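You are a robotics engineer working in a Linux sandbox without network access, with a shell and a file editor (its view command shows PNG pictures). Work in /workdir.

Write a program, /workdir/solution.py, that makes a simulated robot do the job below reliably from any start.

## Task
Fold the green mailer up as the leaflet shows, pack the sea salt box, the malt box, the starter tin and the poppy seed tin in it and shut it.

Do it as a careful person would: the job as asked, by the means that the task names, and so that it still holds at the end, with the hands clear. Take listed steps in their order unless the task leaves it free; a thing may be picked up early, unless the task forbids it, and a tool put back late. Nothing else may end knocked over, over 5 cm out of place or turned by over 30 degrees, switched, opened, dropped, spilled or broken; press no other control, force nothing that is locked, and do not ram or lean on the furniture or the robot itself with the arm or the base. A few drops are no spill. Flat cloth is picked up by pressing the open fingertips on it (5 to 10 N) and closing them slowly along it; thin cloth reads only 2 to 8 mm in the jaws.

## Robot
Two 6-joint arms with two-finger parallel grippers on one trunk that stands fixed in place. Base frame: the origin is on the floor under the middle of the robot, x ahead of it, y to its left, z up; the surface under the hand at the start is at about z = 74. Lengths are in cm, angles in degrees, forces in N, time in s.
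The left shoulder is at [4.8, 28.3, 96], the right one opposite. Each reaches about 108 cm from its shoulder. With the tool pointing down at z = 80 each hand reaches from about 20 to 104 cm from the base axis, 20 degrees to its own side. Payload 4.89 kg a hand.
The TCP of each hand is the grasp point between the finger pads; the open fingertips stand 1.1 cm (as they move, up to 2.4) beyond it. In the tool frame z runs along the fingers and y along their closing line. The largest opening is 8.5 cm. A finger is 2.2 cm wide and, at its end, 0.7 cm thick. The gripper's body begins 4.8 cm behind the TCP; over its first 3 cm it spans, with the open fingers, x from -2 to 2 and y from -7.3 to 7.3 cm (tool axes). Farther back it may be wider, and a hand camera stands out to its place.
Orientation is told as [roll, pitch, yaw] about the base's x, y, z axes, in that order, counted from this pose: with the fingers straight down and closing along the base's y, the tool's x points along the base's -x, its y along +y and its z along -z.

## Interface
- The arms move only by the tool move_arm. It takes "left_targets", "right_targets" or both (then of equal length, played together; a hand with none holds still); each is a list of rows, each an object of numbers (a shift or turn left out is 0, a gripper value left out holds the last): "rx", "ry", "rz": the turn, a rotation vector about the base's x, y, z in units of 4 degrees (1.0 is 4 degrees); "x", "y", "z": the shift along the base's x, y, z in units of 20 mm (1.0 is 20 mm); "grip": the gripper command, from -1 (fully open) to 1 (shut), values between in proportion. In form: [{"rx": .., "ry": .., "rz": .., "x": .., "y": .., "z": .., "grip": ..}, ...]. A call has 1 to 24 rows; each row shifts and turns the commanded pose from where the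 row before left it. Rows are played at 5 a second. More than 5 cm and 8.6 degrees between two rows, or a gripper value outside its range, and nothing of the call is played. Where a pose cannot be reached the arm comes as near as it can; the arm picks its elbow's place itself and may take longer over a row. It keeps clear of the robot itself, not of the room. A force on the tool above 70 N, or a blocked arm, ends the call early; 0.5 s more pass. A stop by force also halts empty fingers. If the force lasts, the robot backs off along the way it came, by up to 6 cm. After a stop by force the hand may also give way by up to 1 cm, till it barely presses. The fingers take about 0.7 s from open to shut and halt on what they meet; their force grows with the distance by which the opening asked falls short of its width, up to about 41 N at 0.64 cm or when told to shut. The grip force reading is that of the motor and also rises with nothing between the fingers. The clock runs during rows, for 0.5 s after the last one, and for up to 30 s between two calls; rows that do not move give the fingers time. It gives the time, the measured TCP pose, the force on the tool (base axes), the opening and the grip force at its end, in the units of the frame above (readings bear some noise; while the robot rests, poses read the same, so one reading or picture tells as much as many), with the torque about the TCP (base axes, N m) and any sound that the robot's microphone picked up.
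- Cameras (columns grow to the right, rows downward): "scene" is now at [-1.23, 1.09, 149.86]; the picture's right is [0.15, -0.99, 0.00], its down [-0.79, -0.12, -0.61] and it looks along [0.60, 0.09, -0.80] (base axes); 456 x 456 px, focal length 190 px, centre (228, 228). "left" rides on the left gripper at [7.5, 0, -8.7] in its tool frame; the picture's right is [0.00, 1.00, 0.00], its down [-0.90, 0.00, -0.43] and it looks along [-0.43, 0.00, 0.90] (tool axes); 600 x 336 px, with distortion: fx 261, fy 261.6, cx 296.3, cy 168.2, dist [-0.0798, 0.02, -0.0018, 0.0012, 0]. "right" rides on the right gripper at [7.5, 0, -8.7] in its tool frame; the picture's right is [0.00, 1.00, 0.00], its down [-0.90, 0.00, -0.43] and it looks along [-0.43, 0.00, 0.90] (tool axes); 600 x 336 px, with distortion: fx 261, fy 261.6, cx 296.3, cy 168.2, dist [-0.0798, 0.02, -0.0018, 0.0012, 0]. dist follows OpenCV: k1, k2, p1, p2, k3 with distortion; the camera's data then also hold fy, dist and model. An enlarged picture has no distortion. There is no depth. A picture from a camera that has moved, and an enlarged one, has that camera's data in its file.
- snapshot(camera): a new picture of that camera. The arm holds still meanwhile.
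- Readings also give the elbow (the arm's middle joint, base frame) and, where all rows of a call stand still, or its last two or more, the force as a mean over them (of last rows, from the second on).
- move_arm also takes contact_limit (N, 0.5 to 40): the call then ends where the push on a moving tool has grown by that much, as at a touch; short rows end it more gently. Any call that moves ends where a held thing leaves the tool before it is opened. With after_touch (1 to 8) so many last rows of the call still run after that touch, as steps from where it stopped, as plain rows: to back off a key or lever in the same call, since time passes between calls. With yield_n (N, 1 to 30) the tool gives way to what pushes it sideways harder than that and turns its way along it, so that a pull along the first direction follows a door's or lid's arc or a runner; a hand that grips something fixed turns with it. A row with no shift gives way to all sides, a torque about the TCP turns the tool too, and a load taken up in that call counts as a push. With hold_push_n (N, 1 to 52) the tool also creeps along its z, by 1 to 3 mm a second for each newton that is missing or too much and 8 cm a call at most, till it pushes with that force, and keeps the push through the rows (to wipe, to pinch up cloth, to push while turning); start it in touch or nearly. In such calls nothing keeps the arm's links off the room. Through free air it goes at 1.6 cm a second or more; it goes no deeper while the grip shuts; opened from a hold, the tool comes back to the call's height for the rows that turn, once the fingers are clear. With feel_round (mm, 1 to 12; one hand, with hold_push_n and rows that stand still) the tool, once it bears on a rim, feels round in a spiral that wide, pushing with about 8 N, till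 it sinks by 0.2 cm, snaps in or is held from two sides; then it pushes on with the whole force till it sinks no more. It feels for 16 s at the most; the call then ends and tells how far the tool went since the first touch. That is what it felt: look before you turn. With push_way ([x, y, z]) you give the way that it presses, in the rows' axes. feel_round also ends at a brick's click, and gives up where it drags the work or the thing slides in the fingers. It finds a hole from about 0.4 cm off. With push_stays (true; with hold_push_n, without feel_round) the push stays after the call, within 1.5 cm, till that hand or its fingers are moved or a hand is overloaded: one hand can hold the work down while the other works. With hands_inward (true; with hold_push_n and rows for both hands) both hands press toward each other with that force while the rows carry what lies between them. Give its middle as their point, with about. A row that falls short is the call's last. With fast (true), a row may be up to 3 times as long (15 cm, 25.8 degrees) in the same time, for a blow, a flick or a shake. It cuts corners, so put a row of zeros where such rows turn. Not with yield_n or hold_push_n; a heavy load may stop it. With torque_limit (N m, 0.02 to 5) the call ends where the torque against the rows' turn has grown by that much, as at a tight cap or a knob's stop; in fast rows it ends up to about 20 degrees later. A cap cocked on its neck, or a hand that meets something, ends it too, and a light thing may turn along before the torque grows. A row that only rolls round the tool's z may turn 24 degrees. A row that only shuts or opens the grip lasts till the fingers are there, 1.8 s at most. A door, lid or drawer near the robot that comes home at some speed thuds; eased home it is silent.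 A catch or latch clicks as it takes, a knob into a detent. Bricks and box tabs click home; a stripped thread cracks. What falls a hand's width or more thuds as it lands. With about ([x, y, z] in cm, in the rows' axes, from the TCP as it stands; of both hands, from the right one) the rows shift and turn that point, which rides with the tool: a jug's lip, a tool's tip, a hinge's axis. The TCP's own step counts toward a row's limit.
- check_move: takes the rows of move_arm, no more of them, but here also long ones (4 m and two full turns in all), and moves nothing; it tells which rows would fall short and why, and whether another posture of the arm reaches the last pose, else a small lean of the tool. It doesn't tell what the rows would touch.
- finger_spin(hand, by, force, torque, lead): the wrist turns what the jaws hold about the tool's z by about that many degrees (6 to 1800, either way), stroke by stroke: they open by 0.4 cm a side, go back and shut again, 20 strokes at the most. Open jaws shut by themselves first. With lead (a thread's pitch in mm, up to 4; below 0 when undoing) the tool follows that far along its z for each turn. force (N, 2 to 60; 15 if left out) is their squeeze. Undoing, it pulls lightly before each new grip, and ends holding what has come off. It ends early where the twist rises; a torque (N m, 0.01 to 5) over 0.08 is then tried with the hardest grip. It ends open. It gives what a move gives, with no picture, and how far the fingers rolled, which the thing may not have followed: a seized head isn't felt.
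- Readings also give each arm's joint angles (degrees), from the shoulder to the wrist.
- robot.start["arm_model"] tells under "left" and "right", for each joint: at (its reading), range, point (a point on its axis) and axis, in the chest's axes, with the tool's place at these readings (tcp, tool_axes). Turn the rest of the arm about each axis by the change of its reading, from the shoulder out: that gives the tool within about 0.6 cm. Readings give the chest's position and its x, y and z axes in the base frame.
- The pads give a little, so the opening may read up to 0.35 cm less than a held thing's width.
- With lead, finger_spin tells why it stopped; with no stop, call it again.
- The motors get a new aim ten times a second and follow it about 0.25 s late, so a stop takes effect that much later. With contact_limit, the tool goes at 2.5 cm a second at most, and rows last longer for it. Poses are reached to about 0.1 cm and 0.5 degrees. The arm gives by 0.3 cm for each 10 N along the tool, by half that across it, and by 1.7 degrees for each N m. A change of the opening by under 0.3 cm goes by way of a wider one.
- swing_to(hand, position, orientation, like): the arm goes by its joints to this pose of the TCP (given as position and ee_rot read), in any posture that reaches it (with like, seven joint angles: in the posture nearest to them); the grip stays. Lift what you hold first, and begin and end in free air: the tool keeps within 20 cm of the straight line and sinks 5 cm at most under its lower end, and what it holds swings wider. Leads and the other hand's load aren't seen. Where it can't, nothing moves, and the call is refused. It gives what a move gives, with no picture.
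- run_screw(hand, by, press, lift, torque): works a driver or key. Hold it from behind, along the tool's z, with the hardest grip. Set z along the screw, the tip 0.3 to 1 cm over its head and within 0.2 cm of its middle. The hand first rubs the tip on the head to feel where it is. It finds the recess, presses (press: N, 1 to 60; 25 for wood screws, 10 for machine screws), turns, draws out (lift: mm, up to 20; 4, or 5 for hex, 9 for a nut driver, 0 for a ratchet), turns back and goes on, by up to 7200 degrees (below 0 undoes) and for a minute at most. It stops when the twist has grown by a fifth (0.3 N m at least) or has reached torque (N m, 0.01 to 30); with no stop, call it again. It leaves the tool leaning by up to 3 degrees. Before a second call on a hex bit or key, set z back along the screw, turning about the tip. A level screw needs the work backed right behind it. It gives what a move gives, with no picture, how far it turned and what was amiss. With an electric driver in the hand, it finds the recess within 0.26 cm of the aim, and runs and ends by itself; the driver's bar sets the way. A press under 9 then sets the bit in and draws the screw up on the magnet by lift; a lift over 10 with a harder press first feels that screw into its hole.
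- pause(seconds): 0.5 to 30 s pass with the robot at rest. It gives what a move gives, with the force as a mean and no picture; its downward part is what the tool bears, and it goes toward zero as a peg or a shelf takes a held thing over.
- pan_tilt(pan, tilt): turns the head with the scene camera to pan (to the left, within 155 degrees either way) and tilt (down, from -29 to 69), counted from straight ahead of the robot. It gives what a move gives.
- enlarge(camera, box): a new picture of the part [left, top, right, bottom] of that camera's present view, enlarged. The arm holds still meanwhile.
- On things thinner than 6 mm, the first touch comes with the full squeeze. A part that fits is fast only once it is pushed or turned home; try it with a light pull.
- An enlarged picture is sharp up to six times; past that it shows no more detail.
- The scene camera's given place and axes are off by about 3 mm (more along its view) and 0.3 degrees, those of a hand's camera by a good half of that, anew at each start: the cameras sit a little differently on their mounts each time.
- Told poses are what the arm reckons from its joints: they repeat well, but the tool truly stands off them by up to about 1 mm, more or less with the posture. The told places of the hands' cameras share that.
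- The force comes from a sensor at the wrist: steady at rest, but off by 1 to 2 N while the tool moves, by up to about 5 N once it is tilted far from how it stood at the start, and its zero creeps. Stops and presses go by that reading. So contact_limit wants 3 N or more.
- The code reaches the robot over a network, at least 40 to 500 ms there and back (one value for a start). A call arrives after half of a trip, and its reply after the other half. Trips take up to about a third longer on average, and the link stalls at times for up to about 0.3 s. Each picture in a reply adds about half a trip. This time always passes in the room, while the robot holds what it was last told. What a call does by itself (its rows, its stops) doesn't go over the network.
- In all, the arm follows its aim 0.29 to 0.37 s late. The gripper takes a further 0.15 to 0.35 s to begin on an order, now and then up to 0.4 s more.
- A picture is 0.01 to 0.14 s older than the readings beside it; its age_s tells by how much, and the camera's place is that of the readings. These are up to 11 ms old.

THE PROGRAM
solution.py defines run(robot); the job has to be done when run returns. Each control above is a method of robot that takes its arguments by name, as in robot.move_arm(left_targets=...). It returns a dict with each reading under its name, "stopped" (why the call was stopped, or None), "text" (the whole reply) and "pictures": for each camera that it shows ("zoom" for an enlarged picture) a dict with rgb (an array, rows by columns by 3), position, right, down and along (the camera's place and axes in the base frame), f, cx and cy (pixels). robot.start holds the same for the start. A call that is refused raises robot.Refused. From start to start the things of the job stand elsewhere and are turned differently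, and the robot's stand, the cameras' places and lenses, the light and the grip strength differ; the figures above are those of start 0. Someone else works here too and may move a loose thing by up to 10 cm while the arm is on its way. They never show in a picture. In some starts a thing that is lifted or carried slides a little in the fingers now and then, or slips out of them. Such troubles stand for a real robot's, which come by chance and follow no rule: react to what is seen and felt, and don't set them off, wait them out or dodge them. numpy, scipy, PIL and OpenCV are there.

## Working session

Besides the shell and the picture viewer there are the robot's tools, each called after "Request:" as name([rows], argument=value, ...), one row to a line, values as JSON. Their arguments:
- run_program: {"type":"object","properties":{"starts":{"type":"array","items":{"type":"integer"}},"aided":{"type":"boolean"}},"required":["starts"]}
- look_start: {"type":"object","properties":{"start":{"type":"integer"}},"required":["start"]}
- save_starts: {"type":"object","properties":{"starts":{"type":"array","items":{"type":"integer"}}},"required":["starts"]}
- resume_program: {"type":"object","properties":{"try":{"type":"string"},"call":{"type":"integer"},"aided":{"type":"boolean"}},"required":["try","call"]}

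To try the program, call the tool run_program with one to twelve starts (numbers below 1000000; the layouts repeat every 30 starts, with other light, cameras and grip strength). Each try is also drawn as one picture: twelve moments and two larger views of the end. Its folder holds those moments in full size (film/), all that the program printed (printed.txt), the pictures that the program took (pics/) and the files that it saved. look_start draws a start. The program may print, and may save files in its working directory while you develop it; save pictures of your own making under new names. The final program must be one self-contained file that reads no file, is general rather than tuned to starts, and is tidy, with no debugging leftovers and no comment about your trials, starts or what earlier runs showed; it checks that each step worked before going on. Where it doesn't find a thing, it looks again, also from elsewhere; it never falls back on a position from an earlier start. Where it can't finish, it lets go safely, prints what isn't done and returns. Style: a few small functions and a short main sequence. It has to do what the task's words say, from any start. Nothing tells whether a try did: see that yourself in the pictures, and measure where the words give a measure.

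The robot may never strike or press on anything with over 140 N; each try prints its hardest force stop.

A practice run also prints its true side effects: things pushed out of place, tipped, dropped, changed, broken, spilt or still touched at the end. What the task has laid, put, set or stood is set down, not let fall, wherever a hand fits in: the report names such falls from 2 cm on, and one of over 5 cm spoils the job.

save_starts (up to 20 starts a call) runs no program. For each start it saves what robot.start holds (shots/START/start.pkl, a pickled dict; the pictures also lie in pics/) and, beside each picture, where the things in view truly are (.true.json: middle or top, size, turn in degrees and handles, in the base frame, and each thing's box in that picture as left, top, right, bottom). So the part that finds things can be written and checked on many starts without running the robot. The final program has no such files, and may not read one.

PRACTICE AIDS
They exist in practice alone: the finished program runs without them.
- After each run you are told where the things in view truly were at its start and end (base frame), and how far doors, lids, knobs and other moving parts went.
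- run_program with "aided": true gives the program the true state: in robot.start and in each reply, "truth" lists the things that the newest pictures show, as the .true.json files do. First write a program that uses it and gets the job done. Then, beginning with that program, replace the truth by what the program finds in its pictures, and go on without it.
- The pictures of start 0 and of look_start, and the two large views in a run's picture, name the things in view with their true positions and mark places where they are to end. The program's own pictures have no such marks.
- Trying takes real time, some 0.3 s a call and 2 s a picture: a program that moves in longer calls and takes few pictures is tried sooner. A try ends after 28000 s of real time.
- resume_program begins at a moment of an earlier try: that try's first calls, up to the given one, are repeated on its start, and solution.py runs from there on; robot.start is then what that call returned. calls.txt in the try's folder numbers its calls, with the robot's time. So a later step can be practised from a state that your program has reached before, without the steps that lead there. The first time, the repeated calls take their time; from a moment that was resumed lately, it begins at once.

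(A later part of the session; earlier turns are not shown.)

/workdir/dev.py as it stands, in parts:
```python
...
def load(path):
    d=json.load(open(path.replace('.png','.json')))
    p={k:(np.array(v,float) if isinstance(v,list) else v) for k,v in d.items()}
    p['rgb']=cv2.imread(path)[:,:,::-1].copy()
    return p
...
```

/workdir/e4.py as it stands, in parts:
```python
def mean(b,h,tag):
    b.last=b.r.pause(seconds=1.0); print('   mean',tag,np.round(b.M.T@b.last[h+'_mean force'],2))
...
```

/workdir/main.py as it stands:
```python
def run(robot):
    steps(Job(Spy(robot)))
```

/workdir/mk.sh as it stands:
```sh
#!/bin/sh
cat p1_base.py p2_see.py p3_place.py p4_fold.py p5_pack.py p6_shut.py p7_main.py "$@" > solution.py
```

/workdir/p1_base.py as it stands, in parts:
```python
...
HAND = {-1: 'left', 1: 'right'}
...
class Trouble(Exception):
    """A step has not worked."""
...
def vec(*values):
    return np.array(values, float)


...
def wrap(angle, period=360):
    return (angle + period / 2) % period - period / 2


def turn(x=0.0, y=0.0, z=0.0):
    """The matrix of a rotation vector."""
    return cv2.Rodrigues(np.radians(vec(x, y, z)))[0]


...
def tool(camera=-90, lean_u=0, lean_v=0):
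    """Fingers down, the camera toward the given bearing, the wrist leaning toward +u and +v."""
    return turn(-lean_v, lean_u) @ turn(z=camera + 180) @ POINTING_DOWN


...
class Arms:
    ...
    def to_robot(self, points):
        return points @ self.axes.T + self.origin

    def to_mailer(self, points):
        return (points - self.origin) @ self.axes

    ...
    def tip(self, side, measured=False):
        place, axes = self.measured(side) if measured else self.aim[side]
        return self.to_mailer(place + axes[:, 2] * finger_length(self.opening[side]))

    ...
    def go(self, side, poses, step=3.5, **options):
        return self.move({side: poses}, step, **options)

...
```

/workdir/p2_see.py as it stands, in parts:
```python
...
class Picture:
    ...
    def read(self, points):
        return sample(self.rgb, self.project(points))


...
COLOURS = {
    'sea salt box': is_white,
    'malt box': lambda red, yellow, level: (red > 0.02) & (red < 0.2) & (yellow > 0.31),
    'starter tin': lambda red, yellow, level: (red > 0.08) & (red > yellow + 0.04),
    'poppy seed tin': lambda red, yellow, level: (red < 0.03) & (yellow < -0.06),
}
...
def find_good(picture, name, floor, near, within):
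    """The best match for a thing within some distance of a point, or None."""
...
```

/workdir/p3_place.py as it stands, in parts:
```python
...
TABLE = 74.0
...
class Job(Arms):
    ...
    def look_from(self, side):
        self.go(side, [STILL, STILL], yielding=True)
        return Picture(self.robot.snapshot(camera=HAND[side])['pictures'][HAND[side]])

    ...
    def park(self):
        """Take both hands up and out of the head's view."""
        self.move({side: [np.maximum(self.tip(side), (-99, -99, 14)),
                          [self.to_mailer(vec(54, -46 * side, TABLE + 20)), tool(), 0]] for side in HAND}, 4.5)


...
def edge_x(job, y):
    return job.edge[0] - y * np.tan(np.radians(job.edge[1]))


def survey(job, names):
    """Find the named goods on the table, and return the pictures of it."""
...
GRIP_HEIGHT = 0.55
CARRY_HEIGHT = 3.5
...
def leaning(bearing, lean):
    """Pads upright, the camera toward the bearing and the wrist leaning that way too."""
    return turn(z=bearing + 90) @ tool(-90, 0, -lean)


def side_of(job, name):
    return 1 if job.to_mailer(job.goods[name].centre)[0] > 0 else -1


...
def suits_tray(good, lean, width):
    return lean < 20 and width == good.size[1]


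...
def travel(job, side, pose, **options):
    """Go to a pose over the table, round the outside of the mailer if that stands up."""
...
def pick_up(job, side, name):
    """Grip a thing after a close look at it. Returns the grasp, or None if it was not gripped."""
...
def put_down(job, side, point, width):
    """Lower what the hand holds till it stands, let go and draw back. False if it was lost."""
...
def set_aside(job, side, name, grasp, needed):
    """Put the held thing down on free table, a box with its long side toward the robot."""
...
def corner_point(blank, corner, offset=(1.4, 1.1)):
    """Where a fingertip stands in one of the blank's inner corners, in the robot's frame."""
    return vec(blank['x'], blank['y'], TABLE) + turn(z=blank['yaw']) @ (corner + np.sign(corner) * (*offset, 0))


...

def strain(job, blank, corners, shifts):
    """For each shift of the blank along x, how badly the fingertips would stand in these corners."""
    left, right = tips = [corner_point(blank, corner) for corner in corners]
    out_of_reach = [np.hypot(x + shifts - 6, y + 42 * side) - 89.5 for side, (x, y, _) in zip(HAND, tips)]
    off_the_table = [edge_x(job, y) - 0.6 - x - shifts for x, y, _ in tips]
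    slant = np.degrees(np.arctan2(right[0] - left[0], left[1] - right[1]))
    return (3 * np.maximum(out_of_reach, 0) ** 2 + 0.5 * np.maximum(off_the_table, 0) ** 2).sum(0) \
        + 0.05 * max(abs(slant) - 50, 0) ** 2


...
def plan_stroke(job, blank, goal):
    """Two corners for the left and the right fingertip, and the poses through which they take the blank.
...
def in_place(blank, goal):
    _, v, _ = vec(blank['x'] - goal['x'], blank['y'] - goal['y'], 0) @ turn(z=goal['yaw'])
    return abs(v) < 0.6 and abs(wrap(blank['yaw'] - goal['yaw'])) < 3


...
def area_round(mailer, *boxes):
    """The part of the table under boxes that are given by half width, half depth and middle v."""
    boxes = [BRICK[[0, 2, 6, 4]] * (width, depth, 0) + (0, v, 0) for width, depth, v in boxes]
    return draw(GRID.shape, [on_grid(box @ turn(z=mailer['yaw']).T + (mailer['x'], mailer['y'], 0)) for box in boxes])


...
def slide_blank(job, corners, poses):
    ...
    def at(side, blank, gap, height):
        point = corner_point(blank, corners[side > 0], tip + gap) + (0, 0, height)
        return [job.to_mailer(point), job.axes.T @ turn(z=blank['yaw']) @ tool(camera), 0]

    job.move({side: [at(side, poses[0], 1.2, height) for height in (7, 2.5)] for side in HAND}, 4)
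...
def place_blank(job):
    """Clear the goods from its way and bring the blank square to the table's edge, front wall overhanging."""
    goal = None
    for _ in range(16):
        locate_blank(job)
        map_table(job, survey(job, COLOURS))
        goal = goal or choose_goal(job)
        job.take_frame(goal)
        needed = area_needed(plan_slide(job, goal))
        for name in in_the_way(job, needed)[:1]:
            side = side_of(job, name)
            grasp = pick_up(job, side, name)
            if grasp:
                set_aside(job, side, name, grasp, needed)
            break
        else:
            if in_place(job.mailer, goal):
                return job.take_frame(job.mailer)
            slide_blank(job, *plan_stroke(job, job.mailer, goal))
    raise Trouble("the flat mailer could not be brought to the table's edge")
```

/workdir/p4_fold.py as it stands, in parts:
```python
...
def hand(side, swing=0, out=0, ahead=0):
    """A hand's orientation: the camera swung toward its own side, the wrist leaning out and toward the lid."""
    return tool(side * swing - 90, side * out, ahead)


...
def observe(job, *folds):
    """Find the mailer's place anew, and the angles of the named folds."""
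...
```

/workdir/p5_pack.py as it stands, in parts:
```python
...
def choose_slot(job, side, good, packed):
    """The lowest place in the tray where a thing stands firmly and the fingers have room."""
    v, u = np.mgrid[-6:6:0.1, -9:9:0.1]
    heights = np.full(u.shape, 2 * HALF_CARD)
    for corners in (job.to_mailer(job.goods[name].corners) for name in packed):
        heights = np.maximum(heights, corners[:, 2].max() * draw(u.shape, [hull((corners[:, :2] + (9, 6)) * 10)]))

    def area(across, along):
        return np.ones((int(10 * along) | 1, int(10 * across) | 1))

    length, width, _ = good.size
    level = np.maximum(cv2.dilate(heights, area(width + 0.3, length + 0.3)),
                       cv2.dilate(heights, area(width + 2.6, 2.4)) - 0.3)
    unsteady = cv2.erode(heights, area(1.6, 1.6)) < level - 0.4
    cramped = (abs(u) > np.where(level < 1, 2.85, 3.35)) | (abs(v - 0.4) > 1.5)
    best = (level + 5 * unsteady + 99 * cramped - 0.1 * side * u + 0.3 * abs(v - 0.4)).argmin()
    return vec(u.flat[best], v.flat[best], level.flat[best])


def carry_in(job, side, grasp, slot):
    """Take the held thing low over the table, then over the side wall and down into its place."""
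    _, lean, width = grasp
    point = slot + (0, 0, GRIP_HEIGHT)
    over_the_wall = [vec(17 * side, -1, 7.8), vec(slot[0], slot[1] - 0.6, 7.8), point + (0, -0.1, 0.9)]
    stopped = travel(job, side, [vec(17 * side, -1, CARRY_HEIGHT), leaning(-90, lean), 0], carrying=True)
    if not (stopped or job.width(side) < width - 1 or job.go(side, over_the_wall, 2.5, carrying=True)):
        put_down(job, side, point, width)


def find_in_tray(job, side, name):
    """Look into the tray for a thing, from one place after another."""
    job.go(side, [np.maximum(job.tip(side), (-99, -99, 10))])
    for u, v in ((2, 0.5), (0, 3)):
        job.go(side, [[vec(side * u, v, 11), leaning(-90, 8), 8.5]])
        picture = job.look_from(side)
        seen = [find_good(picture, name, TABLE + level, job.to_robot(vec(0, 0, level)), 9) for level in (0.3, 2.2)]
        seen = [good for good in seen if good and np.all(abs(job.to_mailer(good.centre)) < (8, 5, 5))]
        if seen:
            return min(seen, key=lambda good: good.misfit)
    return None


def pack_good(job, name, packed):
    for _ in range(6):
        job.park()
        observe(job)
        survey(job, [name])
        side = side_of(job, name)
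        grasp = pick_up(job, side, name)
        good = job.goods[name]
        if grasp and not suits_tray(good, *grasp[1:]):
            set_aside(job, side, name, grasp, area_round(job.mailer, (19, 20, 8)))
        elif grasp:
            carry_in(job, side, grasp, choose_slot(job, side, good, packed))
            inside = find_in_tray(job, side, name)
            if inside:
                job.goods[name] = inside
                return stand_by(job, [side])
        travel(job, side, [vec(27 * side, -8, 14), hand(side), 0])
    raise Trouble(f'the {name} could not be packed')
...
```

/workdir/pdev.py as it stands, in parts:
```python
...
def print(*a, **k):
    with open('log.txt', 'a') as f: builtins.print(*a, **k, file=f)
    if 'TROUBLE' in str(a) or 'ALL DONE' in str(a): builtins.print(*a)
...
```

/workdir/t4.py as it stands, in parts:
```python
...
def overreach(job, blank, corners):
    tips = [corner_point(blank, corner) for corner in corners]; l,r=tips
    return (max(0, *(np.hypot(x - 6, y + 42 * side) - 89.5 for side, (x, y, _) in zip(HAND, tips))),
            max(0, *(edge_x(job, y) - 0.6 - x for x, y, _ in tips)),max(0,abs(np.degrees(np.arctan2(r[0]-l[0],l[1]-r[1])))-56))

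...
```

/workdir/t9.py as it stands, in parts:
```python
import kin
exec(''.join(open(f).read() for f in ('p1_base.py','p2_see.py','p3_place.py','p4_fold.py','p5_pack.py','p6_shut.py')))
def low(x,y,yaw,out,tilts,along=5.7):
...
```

View /tmp/a.png

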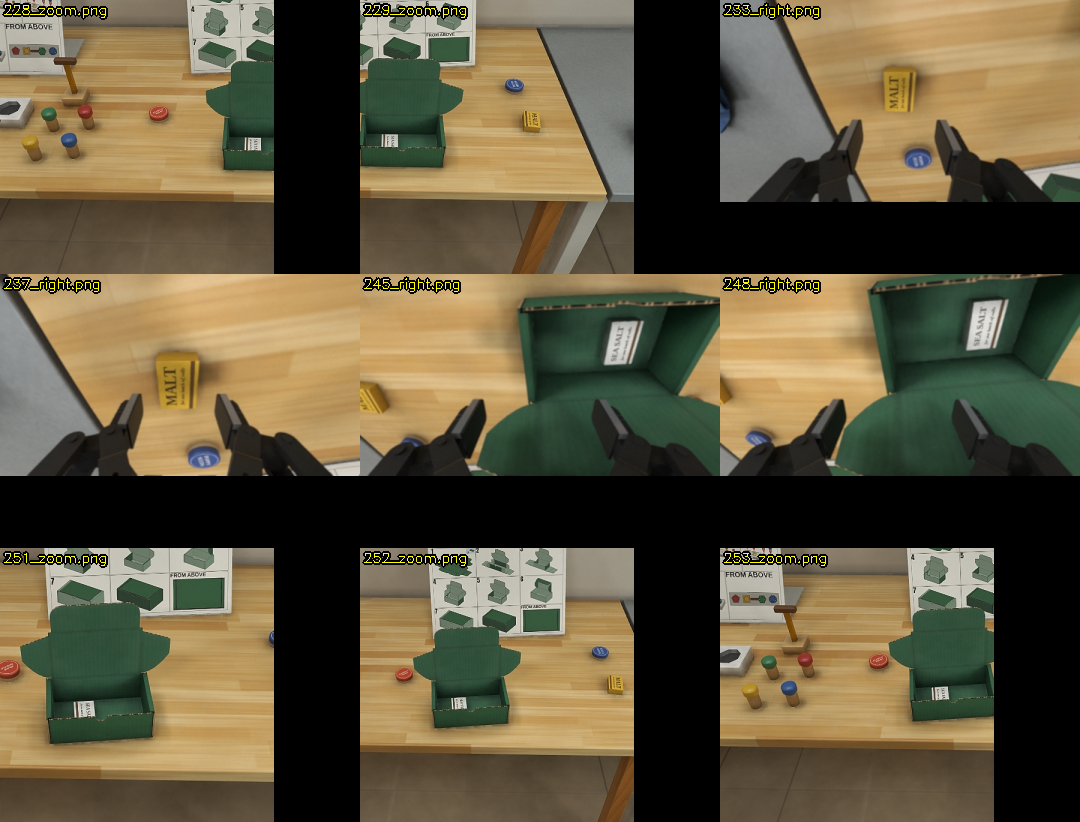

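```bash
cd /workdir
grep -B3 -A3 "put_down False" runs/080_start18/log.txt | cut -c1-200; cat lay.py | head -20; cat > t13.py <<'E'
exec(open('t8.py').read().split("if __name__")[0])
import glob
rng=np.random.default_rng(0)
class J: pass
L={}
for s in range(30):
    t=json.load(open(glob.glob(f'shots/{s}/pics/*scene.true.json')[0]))
    t=t if isinstance(t,list) else t.get('things',t)
    m=[x for x in t if x['name']=='green mailer'][0]
    L[s]=(m['centre'][0],m['centre'][1],m['yaw'],65 if s in (3,10,12,20,24,27) else 60)
def trial(s,noise):
    x,y,yaw,e=L[s]; job=J(); job.edge=(e,0); b={'x':x,'y':y,'z':74,'yaw':yaw}
    if noise and rng.random()<0.3: b['x']+=rng.uniform(-3,6); b['y']+=rng.uniform(-6,6); b['yaw']+=rng.uniform(-20,20)
    goal={'x':e+7,'y':rng.choice([-4,-2,0,2,4]),'z':74,'yaw':-90}
    worst=0;off=0;n=0;wslant=0
    while not in_place(b,goal) and n<12:
        c,poses=plan_stroke(job,b,goal); n+=1
        for i,p in enumerate(poses):
            tips=[corner_point(p,k,(2.2,2.2) if i==0 else (1.2,1.2)) for k in c]
            for side,t in zip(HAND,tips):
                worst=max(worst,np.hypot(t[0]-6,t[1]+42*side)); off=max(off,e-t[0])
            wslant=max(wslant,abs(np.degrees(np.arctan2(tips[1][0]-tips[0][0],tips[0][1]-tips[1][1]))))
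        k=len(poses)-1
        if noise and rng.random()<0.25: k=rng.integers(1,len(poses))
        spin=poses[k]['yaw']-b['yaw']; b=dict(poses[k])
        if noise:
            b['yaw']-=np.sign(spin)*min(abs(spin)*0.5,rng.uniform(2,7)) if c[0][1]!=c[1][1] else rng.normal()*1
            b['x']+=rng.normal()*0.3; b['y']+=rng.normal()*0.8
    return worst,off,n,wslant
for s in range(30):
    r=np.array([trial(s,1) for _ in range(20 if abs(wrap(L[s][2]+90))>60 else 6)])
    print(s,np.round(L[s]),'reach max %.1f n>91.8: %d off %.1f strokes %.1f max %d slant %.0f'%(r[:,0].max(),(r[:,0]>91.8).sum(),r[:,1].max(),r[:,2].mean(),r[:,2].max(),r[:,3].max()))
E
time python3 t13.py
```

```text
104s #62 slide_blank [-8 22 14 -6] from [76.6 4.0 -56.3] to [68.6 4.2 -89.8] l[-12.5 24.9 0.2] F[-0 -0 -1] w0.0 r[13.8 -5.4 0.2] F[-0 0 0] w0.0 None
122s #76 pick_up [-85.2 8.0 4.9] w4.88 popp[75 -26]m0.12 e[0.4 0.1]
   stop: stopped in row 3 (right hand): the held thing left the tool
128s #80 put_down False [30.5 10.5 0.6]
148s #93 slide_blank [-14 6 14 6] from [69.2 3.9 -88.3] to [66.9 2.0 -89.8] l[-15.6 7.7 0.2] F[-0 -0 -0] w0.0 r[15.7 7.6 0.1] F[1 0 1] w0.0 None
151s #97 place_blank [67.0 2.5 -88.8] err [0.12 -0.11] 0.2 | 
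151s #97 SAVED place_blank
import json
def layout(s):
    T={}
    for c in('scene','left','right'):
        for t in json.load(open(f'/workdir/shots/{s}/pics/000_{c}.true.json'))['things']: T[t['name']]=t
    return T
EDGE={s:65 if s in(3,10,12,20,24,27) else 60 for s in range(30)}
STAMP={0:45,1:45,2:55,3:50,4:55,5:45,6:35,7:55,8:45,9:45,10:40,11:45,12:40,13:45,14:45,15:35,16:35,17:35,18:50,19:45,20:40,21:45,22:35,23:40,24:40,25:45,26:50,27:50,28:35,29:35}
0 [ 77.  -3. -37.  60.] reach max 89.9 n>91.8: 0 off 2.7 strokes 3.0 max 4 slant 54
1 [ 76.   2. -56.  60.] reach max 90.2 n>91.8: 0 off 2.0 strokes 3.0 max 4 slant 57
2 [ 73.   5. -79.  60.] reach max 86.1 n>91.8: 0 off 1.7 strokes 1.5 max 3 slant 45
3 [ 85.   7. 107.  65.] reach max 95.2 n>91.8: 6 off 5.5 strokes 5.0 max 7 slant 61
4 [ 76.   7. -95.  60.] reach max 86.2 n>91.8: 0 off 0.0 strokes 1.2 max 2 slant 14
5 [ 76.   2. -75.  60.] reach max 91.4 n>91.8: 0 off 0.0 strokes 1.5 max 2 slant 52
6 [ 77. -13. -56.  60.] reach max 88.4 n>91.8: 0 off 0.0 strokes 2.2 max 3 slant 60
7 [  78.   11. -117.   60.] reach max 91.0 n>91.8: 0 off 0.0 strokes 2.3 max 4 slant 53
8 [  80.   -4. -169.   60.] reach max 99.5 n>91.8: 5 off 2.9 strokes 4.0 max 5 slant 67
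9 [ 73.   6. -61.  60.] reach max 89.8 n>91.8: 0 off 2.2 strokes 3.0 max 5 slant 55
10 [ 86.   7. 125.  65.] reach max 91.9 n>91.8: 3 off 5.6 strokes 5.0 max 8 slant 62
11 [  74.   -1. -119.   60.] reach max 89.9 n>91.8: 0 off 0.1 strokes 1.8 max 2 slant 55
12 [ 76.  -7. -73.  65.] reach max 94.0 n>91.8: 1 off 1.4 strokes 2.7 max 4 slant 62
13 [ 73.  -1. -92.  60.] reach max 86.0 n>91.8: 0 off 0.0 strokes 1.2 max 2 slant 42
14 [ 73.   4. -96.  60.] reach max 87.3 n>91.8: 0 off 0.0 strokes 1.0 max 1 slant 15
15 [  75.  -11. -111.   60.] reach max 98.8 n>91.8: 1 off 1.4 strokes 2.5 max 4 slant 50
16 [  74.   -6. -101.   60.] reach max 90.9 n>91.8: 0 off 0.0 strokes 1.5 max 2 slant 50
17 [ 72.  -8. -62.  60.] reach max 91.2 n>91.8: 0 off 2.0 strokes 2.2 max 3 slant 62
18 [ 77.   4. -57.  60.] reach max 90.5 n>91.8: 0 off 1.2 strokes 3.2 max 4 slant 50
19 [ 72.   3. -94.  60.] reach max 86.3 n>91.8: 0 off 0.0 strokes 1.0 max 1 slant 4
20 [  76.   -6. -115.   65.] reach max 91.5 n>91.8: 0 off 2.8 strokes 2.0 max 2 slant 51
21 [86. -5. 73. 60.] reach max 91.4 n>91.8: 0 off 3.3 strokes 4.0 max 7 slant 51
22 [ 72.  -9. -97.  60.] reach max 83.6 n>91.8: 0 off 0.0 strokes 1.0 max 1 slant 7
23 [  74.   -1. -115.   60.] reach max 89.9 n>91.8: 0 off 3.0 strokes 2.0 max 3 slant 57
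24 [87.  3. 71. 65.] reach max 96.5 n>91.8: 10 off 4.6 strokes 4.7 max 6 slant 61
25 [  72.   -3. -113.   60.] reach max 87.4 n>91.8: 0 off 1.2 strokes 2.2 max 4 slant 49
26 [ 76.  -5. -45.  60.] reach max 90.9 n>91.8: 0 off 3.3 strokes 3.3 max 5 slant 54
27 [82.  7. 58. 65.] reach max 92.5 n>91.8: 5 off 4.7 strokes 5.7 max 9 slant 60
28 [ 74.  -6. -97.  60.] reach max 89.8 n>91.8: 0 off 0.0 strokes 1.7 max 3 slant 50
29 [  72.   -2. -108.   60.] reach max 84.0 n>91.8: 0 off 0.7 strokes 2.5 max 4 slant 44
real	0m9.763s
user	0m9.037s
sys	0m0.794s
```

```bash
cd /workdir; sed -i 's/return (3 \* np.maximum(out_of_reach, 0) \*\* 2 + 0.5/return (3 * np.maximum(out_of_reach, 0) ** 4 + 0.5/' p3_place.py; sed -i 's/^for s in range(30):\n    r=/XX/' t13.py; python3 - <<'E'
s=open('/workdir/t13.py').read()
s=s.replace("if noise and rng.random()<0.3:","if noise>1 and rng.random()<0.5:")
s=s[:s.rindex('for s in range(30):')]+'''for noise in (1,2):
  for s in (0,3,8,10,12,15,21,24,27):
    r=np.array([trial(s,noise) for _ in range(40)])
    print(noise,s,np.round(L[s]),'reach max %.1f n>91.8: %d off %.1f strokes %.1f max %d slant %.0f'%(r[:,0].max(),(r[:,0]>91.8).sum(),r[:,1].max(),r[:,2].mean(),r[:,2].max(),r[:,3].max()))
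'''
open('/workdir/t13.py','w').write(s)
E
python3 t13.py
```

```text
1 0 [ 77.  -3. -37.  60.] reach max 90.2 n>91.8: 0 off 3.9 strokes 2.9 max 6 slant 54
1 3 [ 85.   7. 107.  65.] reach max 91.9 n>91.8: 3 off 5.3 strokes 5.7 max 9 slant 62
1 8 [  80.   -4. -169.   60.] reach max 91.0 n>91.8: 0 off 3.7 strokes 4.2 max 6 slant 58
1 10 [ 86.   7. 125.  65.] reach max 91.9 n>91.8: 1 off 6.1 strokes 5.5 max 8 slant 62
1 12 [ 76.  -7. -73.  65.] reach max 84.8 n>91.8: 0 off 1.3 strokes 2.2 max 3 slant 43
1 15 [  75.  -11. -111.   60.] reach max 90.4 n>91.8: 0 off 0.0 strokes 2.3 max 5 slant 50
1 21 [86. -5. 73. 60.] reach max 91.2 n>91.8: 0 off 3.4 strokes 4.6 max 7 slant 53
1 24 [87.  3. 71. 65.] reach max 92.0 n>91.8: 2 off 5.6 strokes 5.5 max 8 slant 61
1 27 [82.  7. 58. 65.] reach max 92.0 n>91.8: 2 off 6.3 strokes 6.2 max 9 slant 60
2 0 [ 77.  -3. -37.  60.] reach max 93.6 n>91.8: 2 off 3.6 strokes 3.1 max 6 slant 53
2 3 [ 85.   7. 107.  65.] reach max 93.6 n>91.8: 1 off 5.8 strokes 5.6 max 10 slant 62
2 8 [  80.   -4. -169.   60.] reach max 97.0 n>91.8: 7 off 3.4 strokes 4.1 max 7 slant 60
2 10 [ 86.   7. 125.  65.] reach max 91.7 n>91.8: 0 off 5.6 strokes 5.1 max 8 slant 61
2 12 [ 76.  -7. -73.  65.] reach max 92.1 n>91.8: 1 off 5.9 strokes 2.1 max 5 slant 60
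2 15 [  75.  -11. -111.   60.] reach max 93.9 n>91.8: 6 off 1.3 strokes 2.2 max 4 slant 50
2 21 [86. -5. 73. 60.] reach max 93.6 n>91.8: 2 off 3.7 strokes 4.7 max 8 slant 56
2 24 [87.  3. 71. 65.] reach max 96.8 n>91.8: 7 off 5.6 strokes 5.5 max 8 slant 60
2 27 [82.  7. 58. 65.] reach max 92.0 n>91.8: 3 off 6.6 strokes 5.8 max 10 slant 61
```

```bash
cd /workdir; cat > ed.py <<'E'
def sub(f,a,b):
    s=open(f).read(); assert s.count(a)==1,(f,a,s.count(a)); open(f,'w').write(s.replace(a,b))
E
python3 - <<'E'
from ed import sub
sub('p3_place.py','''def strain(job, blank, corners, shifts):''','''def overreach(side, x, y):
    """How far a point on the table lies beyond the easy reach of an upright hand."""
    return np.maximum(np.hypot(x - 6, y + 42 * side) - 89.5, 0)


def strain(job, blank, corners, shifts):''')
sub('p3_place.py','''    out_of_reach = [np.hypot(x + shifts - 6, y + 42 * side) - 89.5 for side, (x, y, _) in zip(HAND, tips)]
    off_the_table = [edge_x(job, y) - 0.6 - x - shifts for x, y, _ in tips]
''','''    too_far = sum(overreach(side, x + shifts, y) ** 4 for side, (x, y, _) in zip(HAND, tips))
    off_the_table = sum(np.maximum(edge_x(job, y) - 0.6 - x - shifts, 0) ** 2 for x, y, _ in tips)
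''')
sub('p3_place.py','''    return (3 * np.maximum(out_of_reach, 0) ** 4 + 0.5 * np.maximum(off_the_table, 0) ** 2).sum(0) \\
        + 0.05 * max(abs(slant) - 50, 0) ** 2
''','''    return 3 * too_far + 0.5 * off_the_table + 0.05 * max(abs(slant) - 50, 0) ** 2
''')
sub('p3_place.py','''        return [job.to_mailer(point), job.axes.T @ turn(z=blank['yaw']) @ tool(camera), 0]
''','''        lean = turn(y=-2.5 * max(overreach(side, *point[:2]) - 1.5, 0))
        return [job.to_mailer(point), job.axes.T @ lean @ turn(z=blank['yaw']) @ tool(camera), 0]
''')
sub('p3_place.py','for _ in range(16):','for _ in range(24):')
s=open('p5_pack.py').read()
s=s.replace('''    for corners in (job.to_mailer(job.goods[name].corners) for name in packed):
''','''    for corners in packed:
''')
a=s.index('def carry_in'); s=s[:a]+'''def carry_in(job, side, grasp, slot):
    """Take the held thing low over the table, then over the side wall and down. False if it is lost before the wall."""
    _, lean, width = grasp
    stopped = travel(job, side, [vec(17 * side, -1, CARRY_HEIGHT), leaning(-90, lean), 0], carrying=True)
    if stopped or job.width(side) < width - 1:
        return False
    point = slot + (0, 0, GRIP_HEIGHT)
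    over_the_wall = [vec(17 * side, -1, 8), vec(slot[0], slot[1] - 0.6, 8), point + (0, -0.1, 0.9)]
    if not job.go(side, over_the_wall, 2.5, carrying=True):
        put_down(job, side, point, width)
    return True


def in_tray(job, good):
    return good is not None and np.all(abs(job.to_mailer(good.centre)) < (8, 5, 5))


def find_in_tray(job, side, name):
    """Look into the tray for a thing, from one place after another."""
    job.go(side, [np.maximum(job.tip(side), (-99, -99, 10))])
    for u, v in ((2, 0.5), (0, 3)):
        job.go(side, [[vec(side * u, v, 11), leaning(-90, 8), 8.5]])
        picture = job.look_from(side)
        seen = [find_good(picture, name, TABLE + level, job.to_robot(vec(0, 0, level)), 9) for level in (0.3, 2.2)]
        seen = [good for good in seen if in_tray(job, good)]
        if seen:
            return min(seen, key=lambda good: good.misfit)
    return None


def pack_good(job, name, packed):
    """Bring a thing into the tray, and return it as it is seen to lie there."""
    for _ in range(8):
        job.park()
        observe(job)
        survey(job, [name])
        if in_tray(job, job.goods[name]):
            return job.goods[name]
        side = side_of(job, name)
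        grasp = pick_up(job, side, name)
        good, inside = job.goods[name], None
        if grasp and not suits_tray(good, *grasp[1:]):
            set_aside(job, side, name, grasp, area_round(job.mailer, (19, 20, 8)))
        elif grasp and carry_in(job, side, grasp, choose_slot(job, side, good, packed)):
            inside = find_in_tray(job, side, name)
        job.go(side, [np.maximum(job.tip(side), (-99, -99, 11))])
        travel(job, side, [vec(27 * side, -8, 14), hand(side), 0])
        if inside:
            return inside
    raise Trouble(f'the {name} could not be packed')


def pack_goods(job):
    """Stand the boxes on the tray's floor and the tins on the boxes."""
    packed = []
    for name in COLOURS:
        packed.append(job.to_mailer(pack_good(job, name, packed).corners))
        del job.goods[name]
'''
open('p5_pack.py','w').write(s)
E
sed -n '/^def travel/,/^def pick_up/p' p3_place.py
```

```text
def travel(job, side, pose, **options):
    """Go to a pose over the table, round the outside of the mailer if that stands up."""
    start, end = job.tip(side), pose[0]
    ways = []
    if np.linalg.norm((end - start)[:2]) > 6 or np.linalg.norm(turn_between(job.orientation(side), pose[1])) > 45:
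        height = max(end[2], min(start[2], 9), CARRY_HEIGHT)
        first, last = vec(*start[:2], max(start[2], height)), vec(*end[:2], height)
        out, back = (vec(side * max(side * u, 25 if job.mailer.get('back') else 0), v, z) for u, v, z in (first, last))
        lean = np.degrees(np.arccos(-max(job.orientation(side)[2, 2], pose[1][2, 2], -0.99)))
        ways = [first, out, [None, leaning(-90, lean)], back, [None, *pose[1:]], last]
    return job.go(side, ways + [pose], **options)


def pick_up(job, side, name):
```

```bash
cd /workdir; python3 - <<'E'
from ed import sub
sub('p5_pack.py','''        job.go(side, [np.maximum(job.tip(side), (-99, -99, 11))])
''','')
E
./mk.sh pdev.py main.py; python3 t13.py | head -3
```

```text
1 0 [ 77.  -3. -37.  60.] reach max 90.2 n>91.8: 0 off 3.9 strokes 2.9 max 6 slant 54
1 3 [ 85.   7. 107.  65.] reach max 91.9 n>91.8: 3 off 5.3 strokes 5.7 max 9 slant 62
1 8 [  80.   -4. -169.   60.] reach max 91.0 n>91.8: 0 off 3.7 strokes 4.2 max 6 slant 58
```

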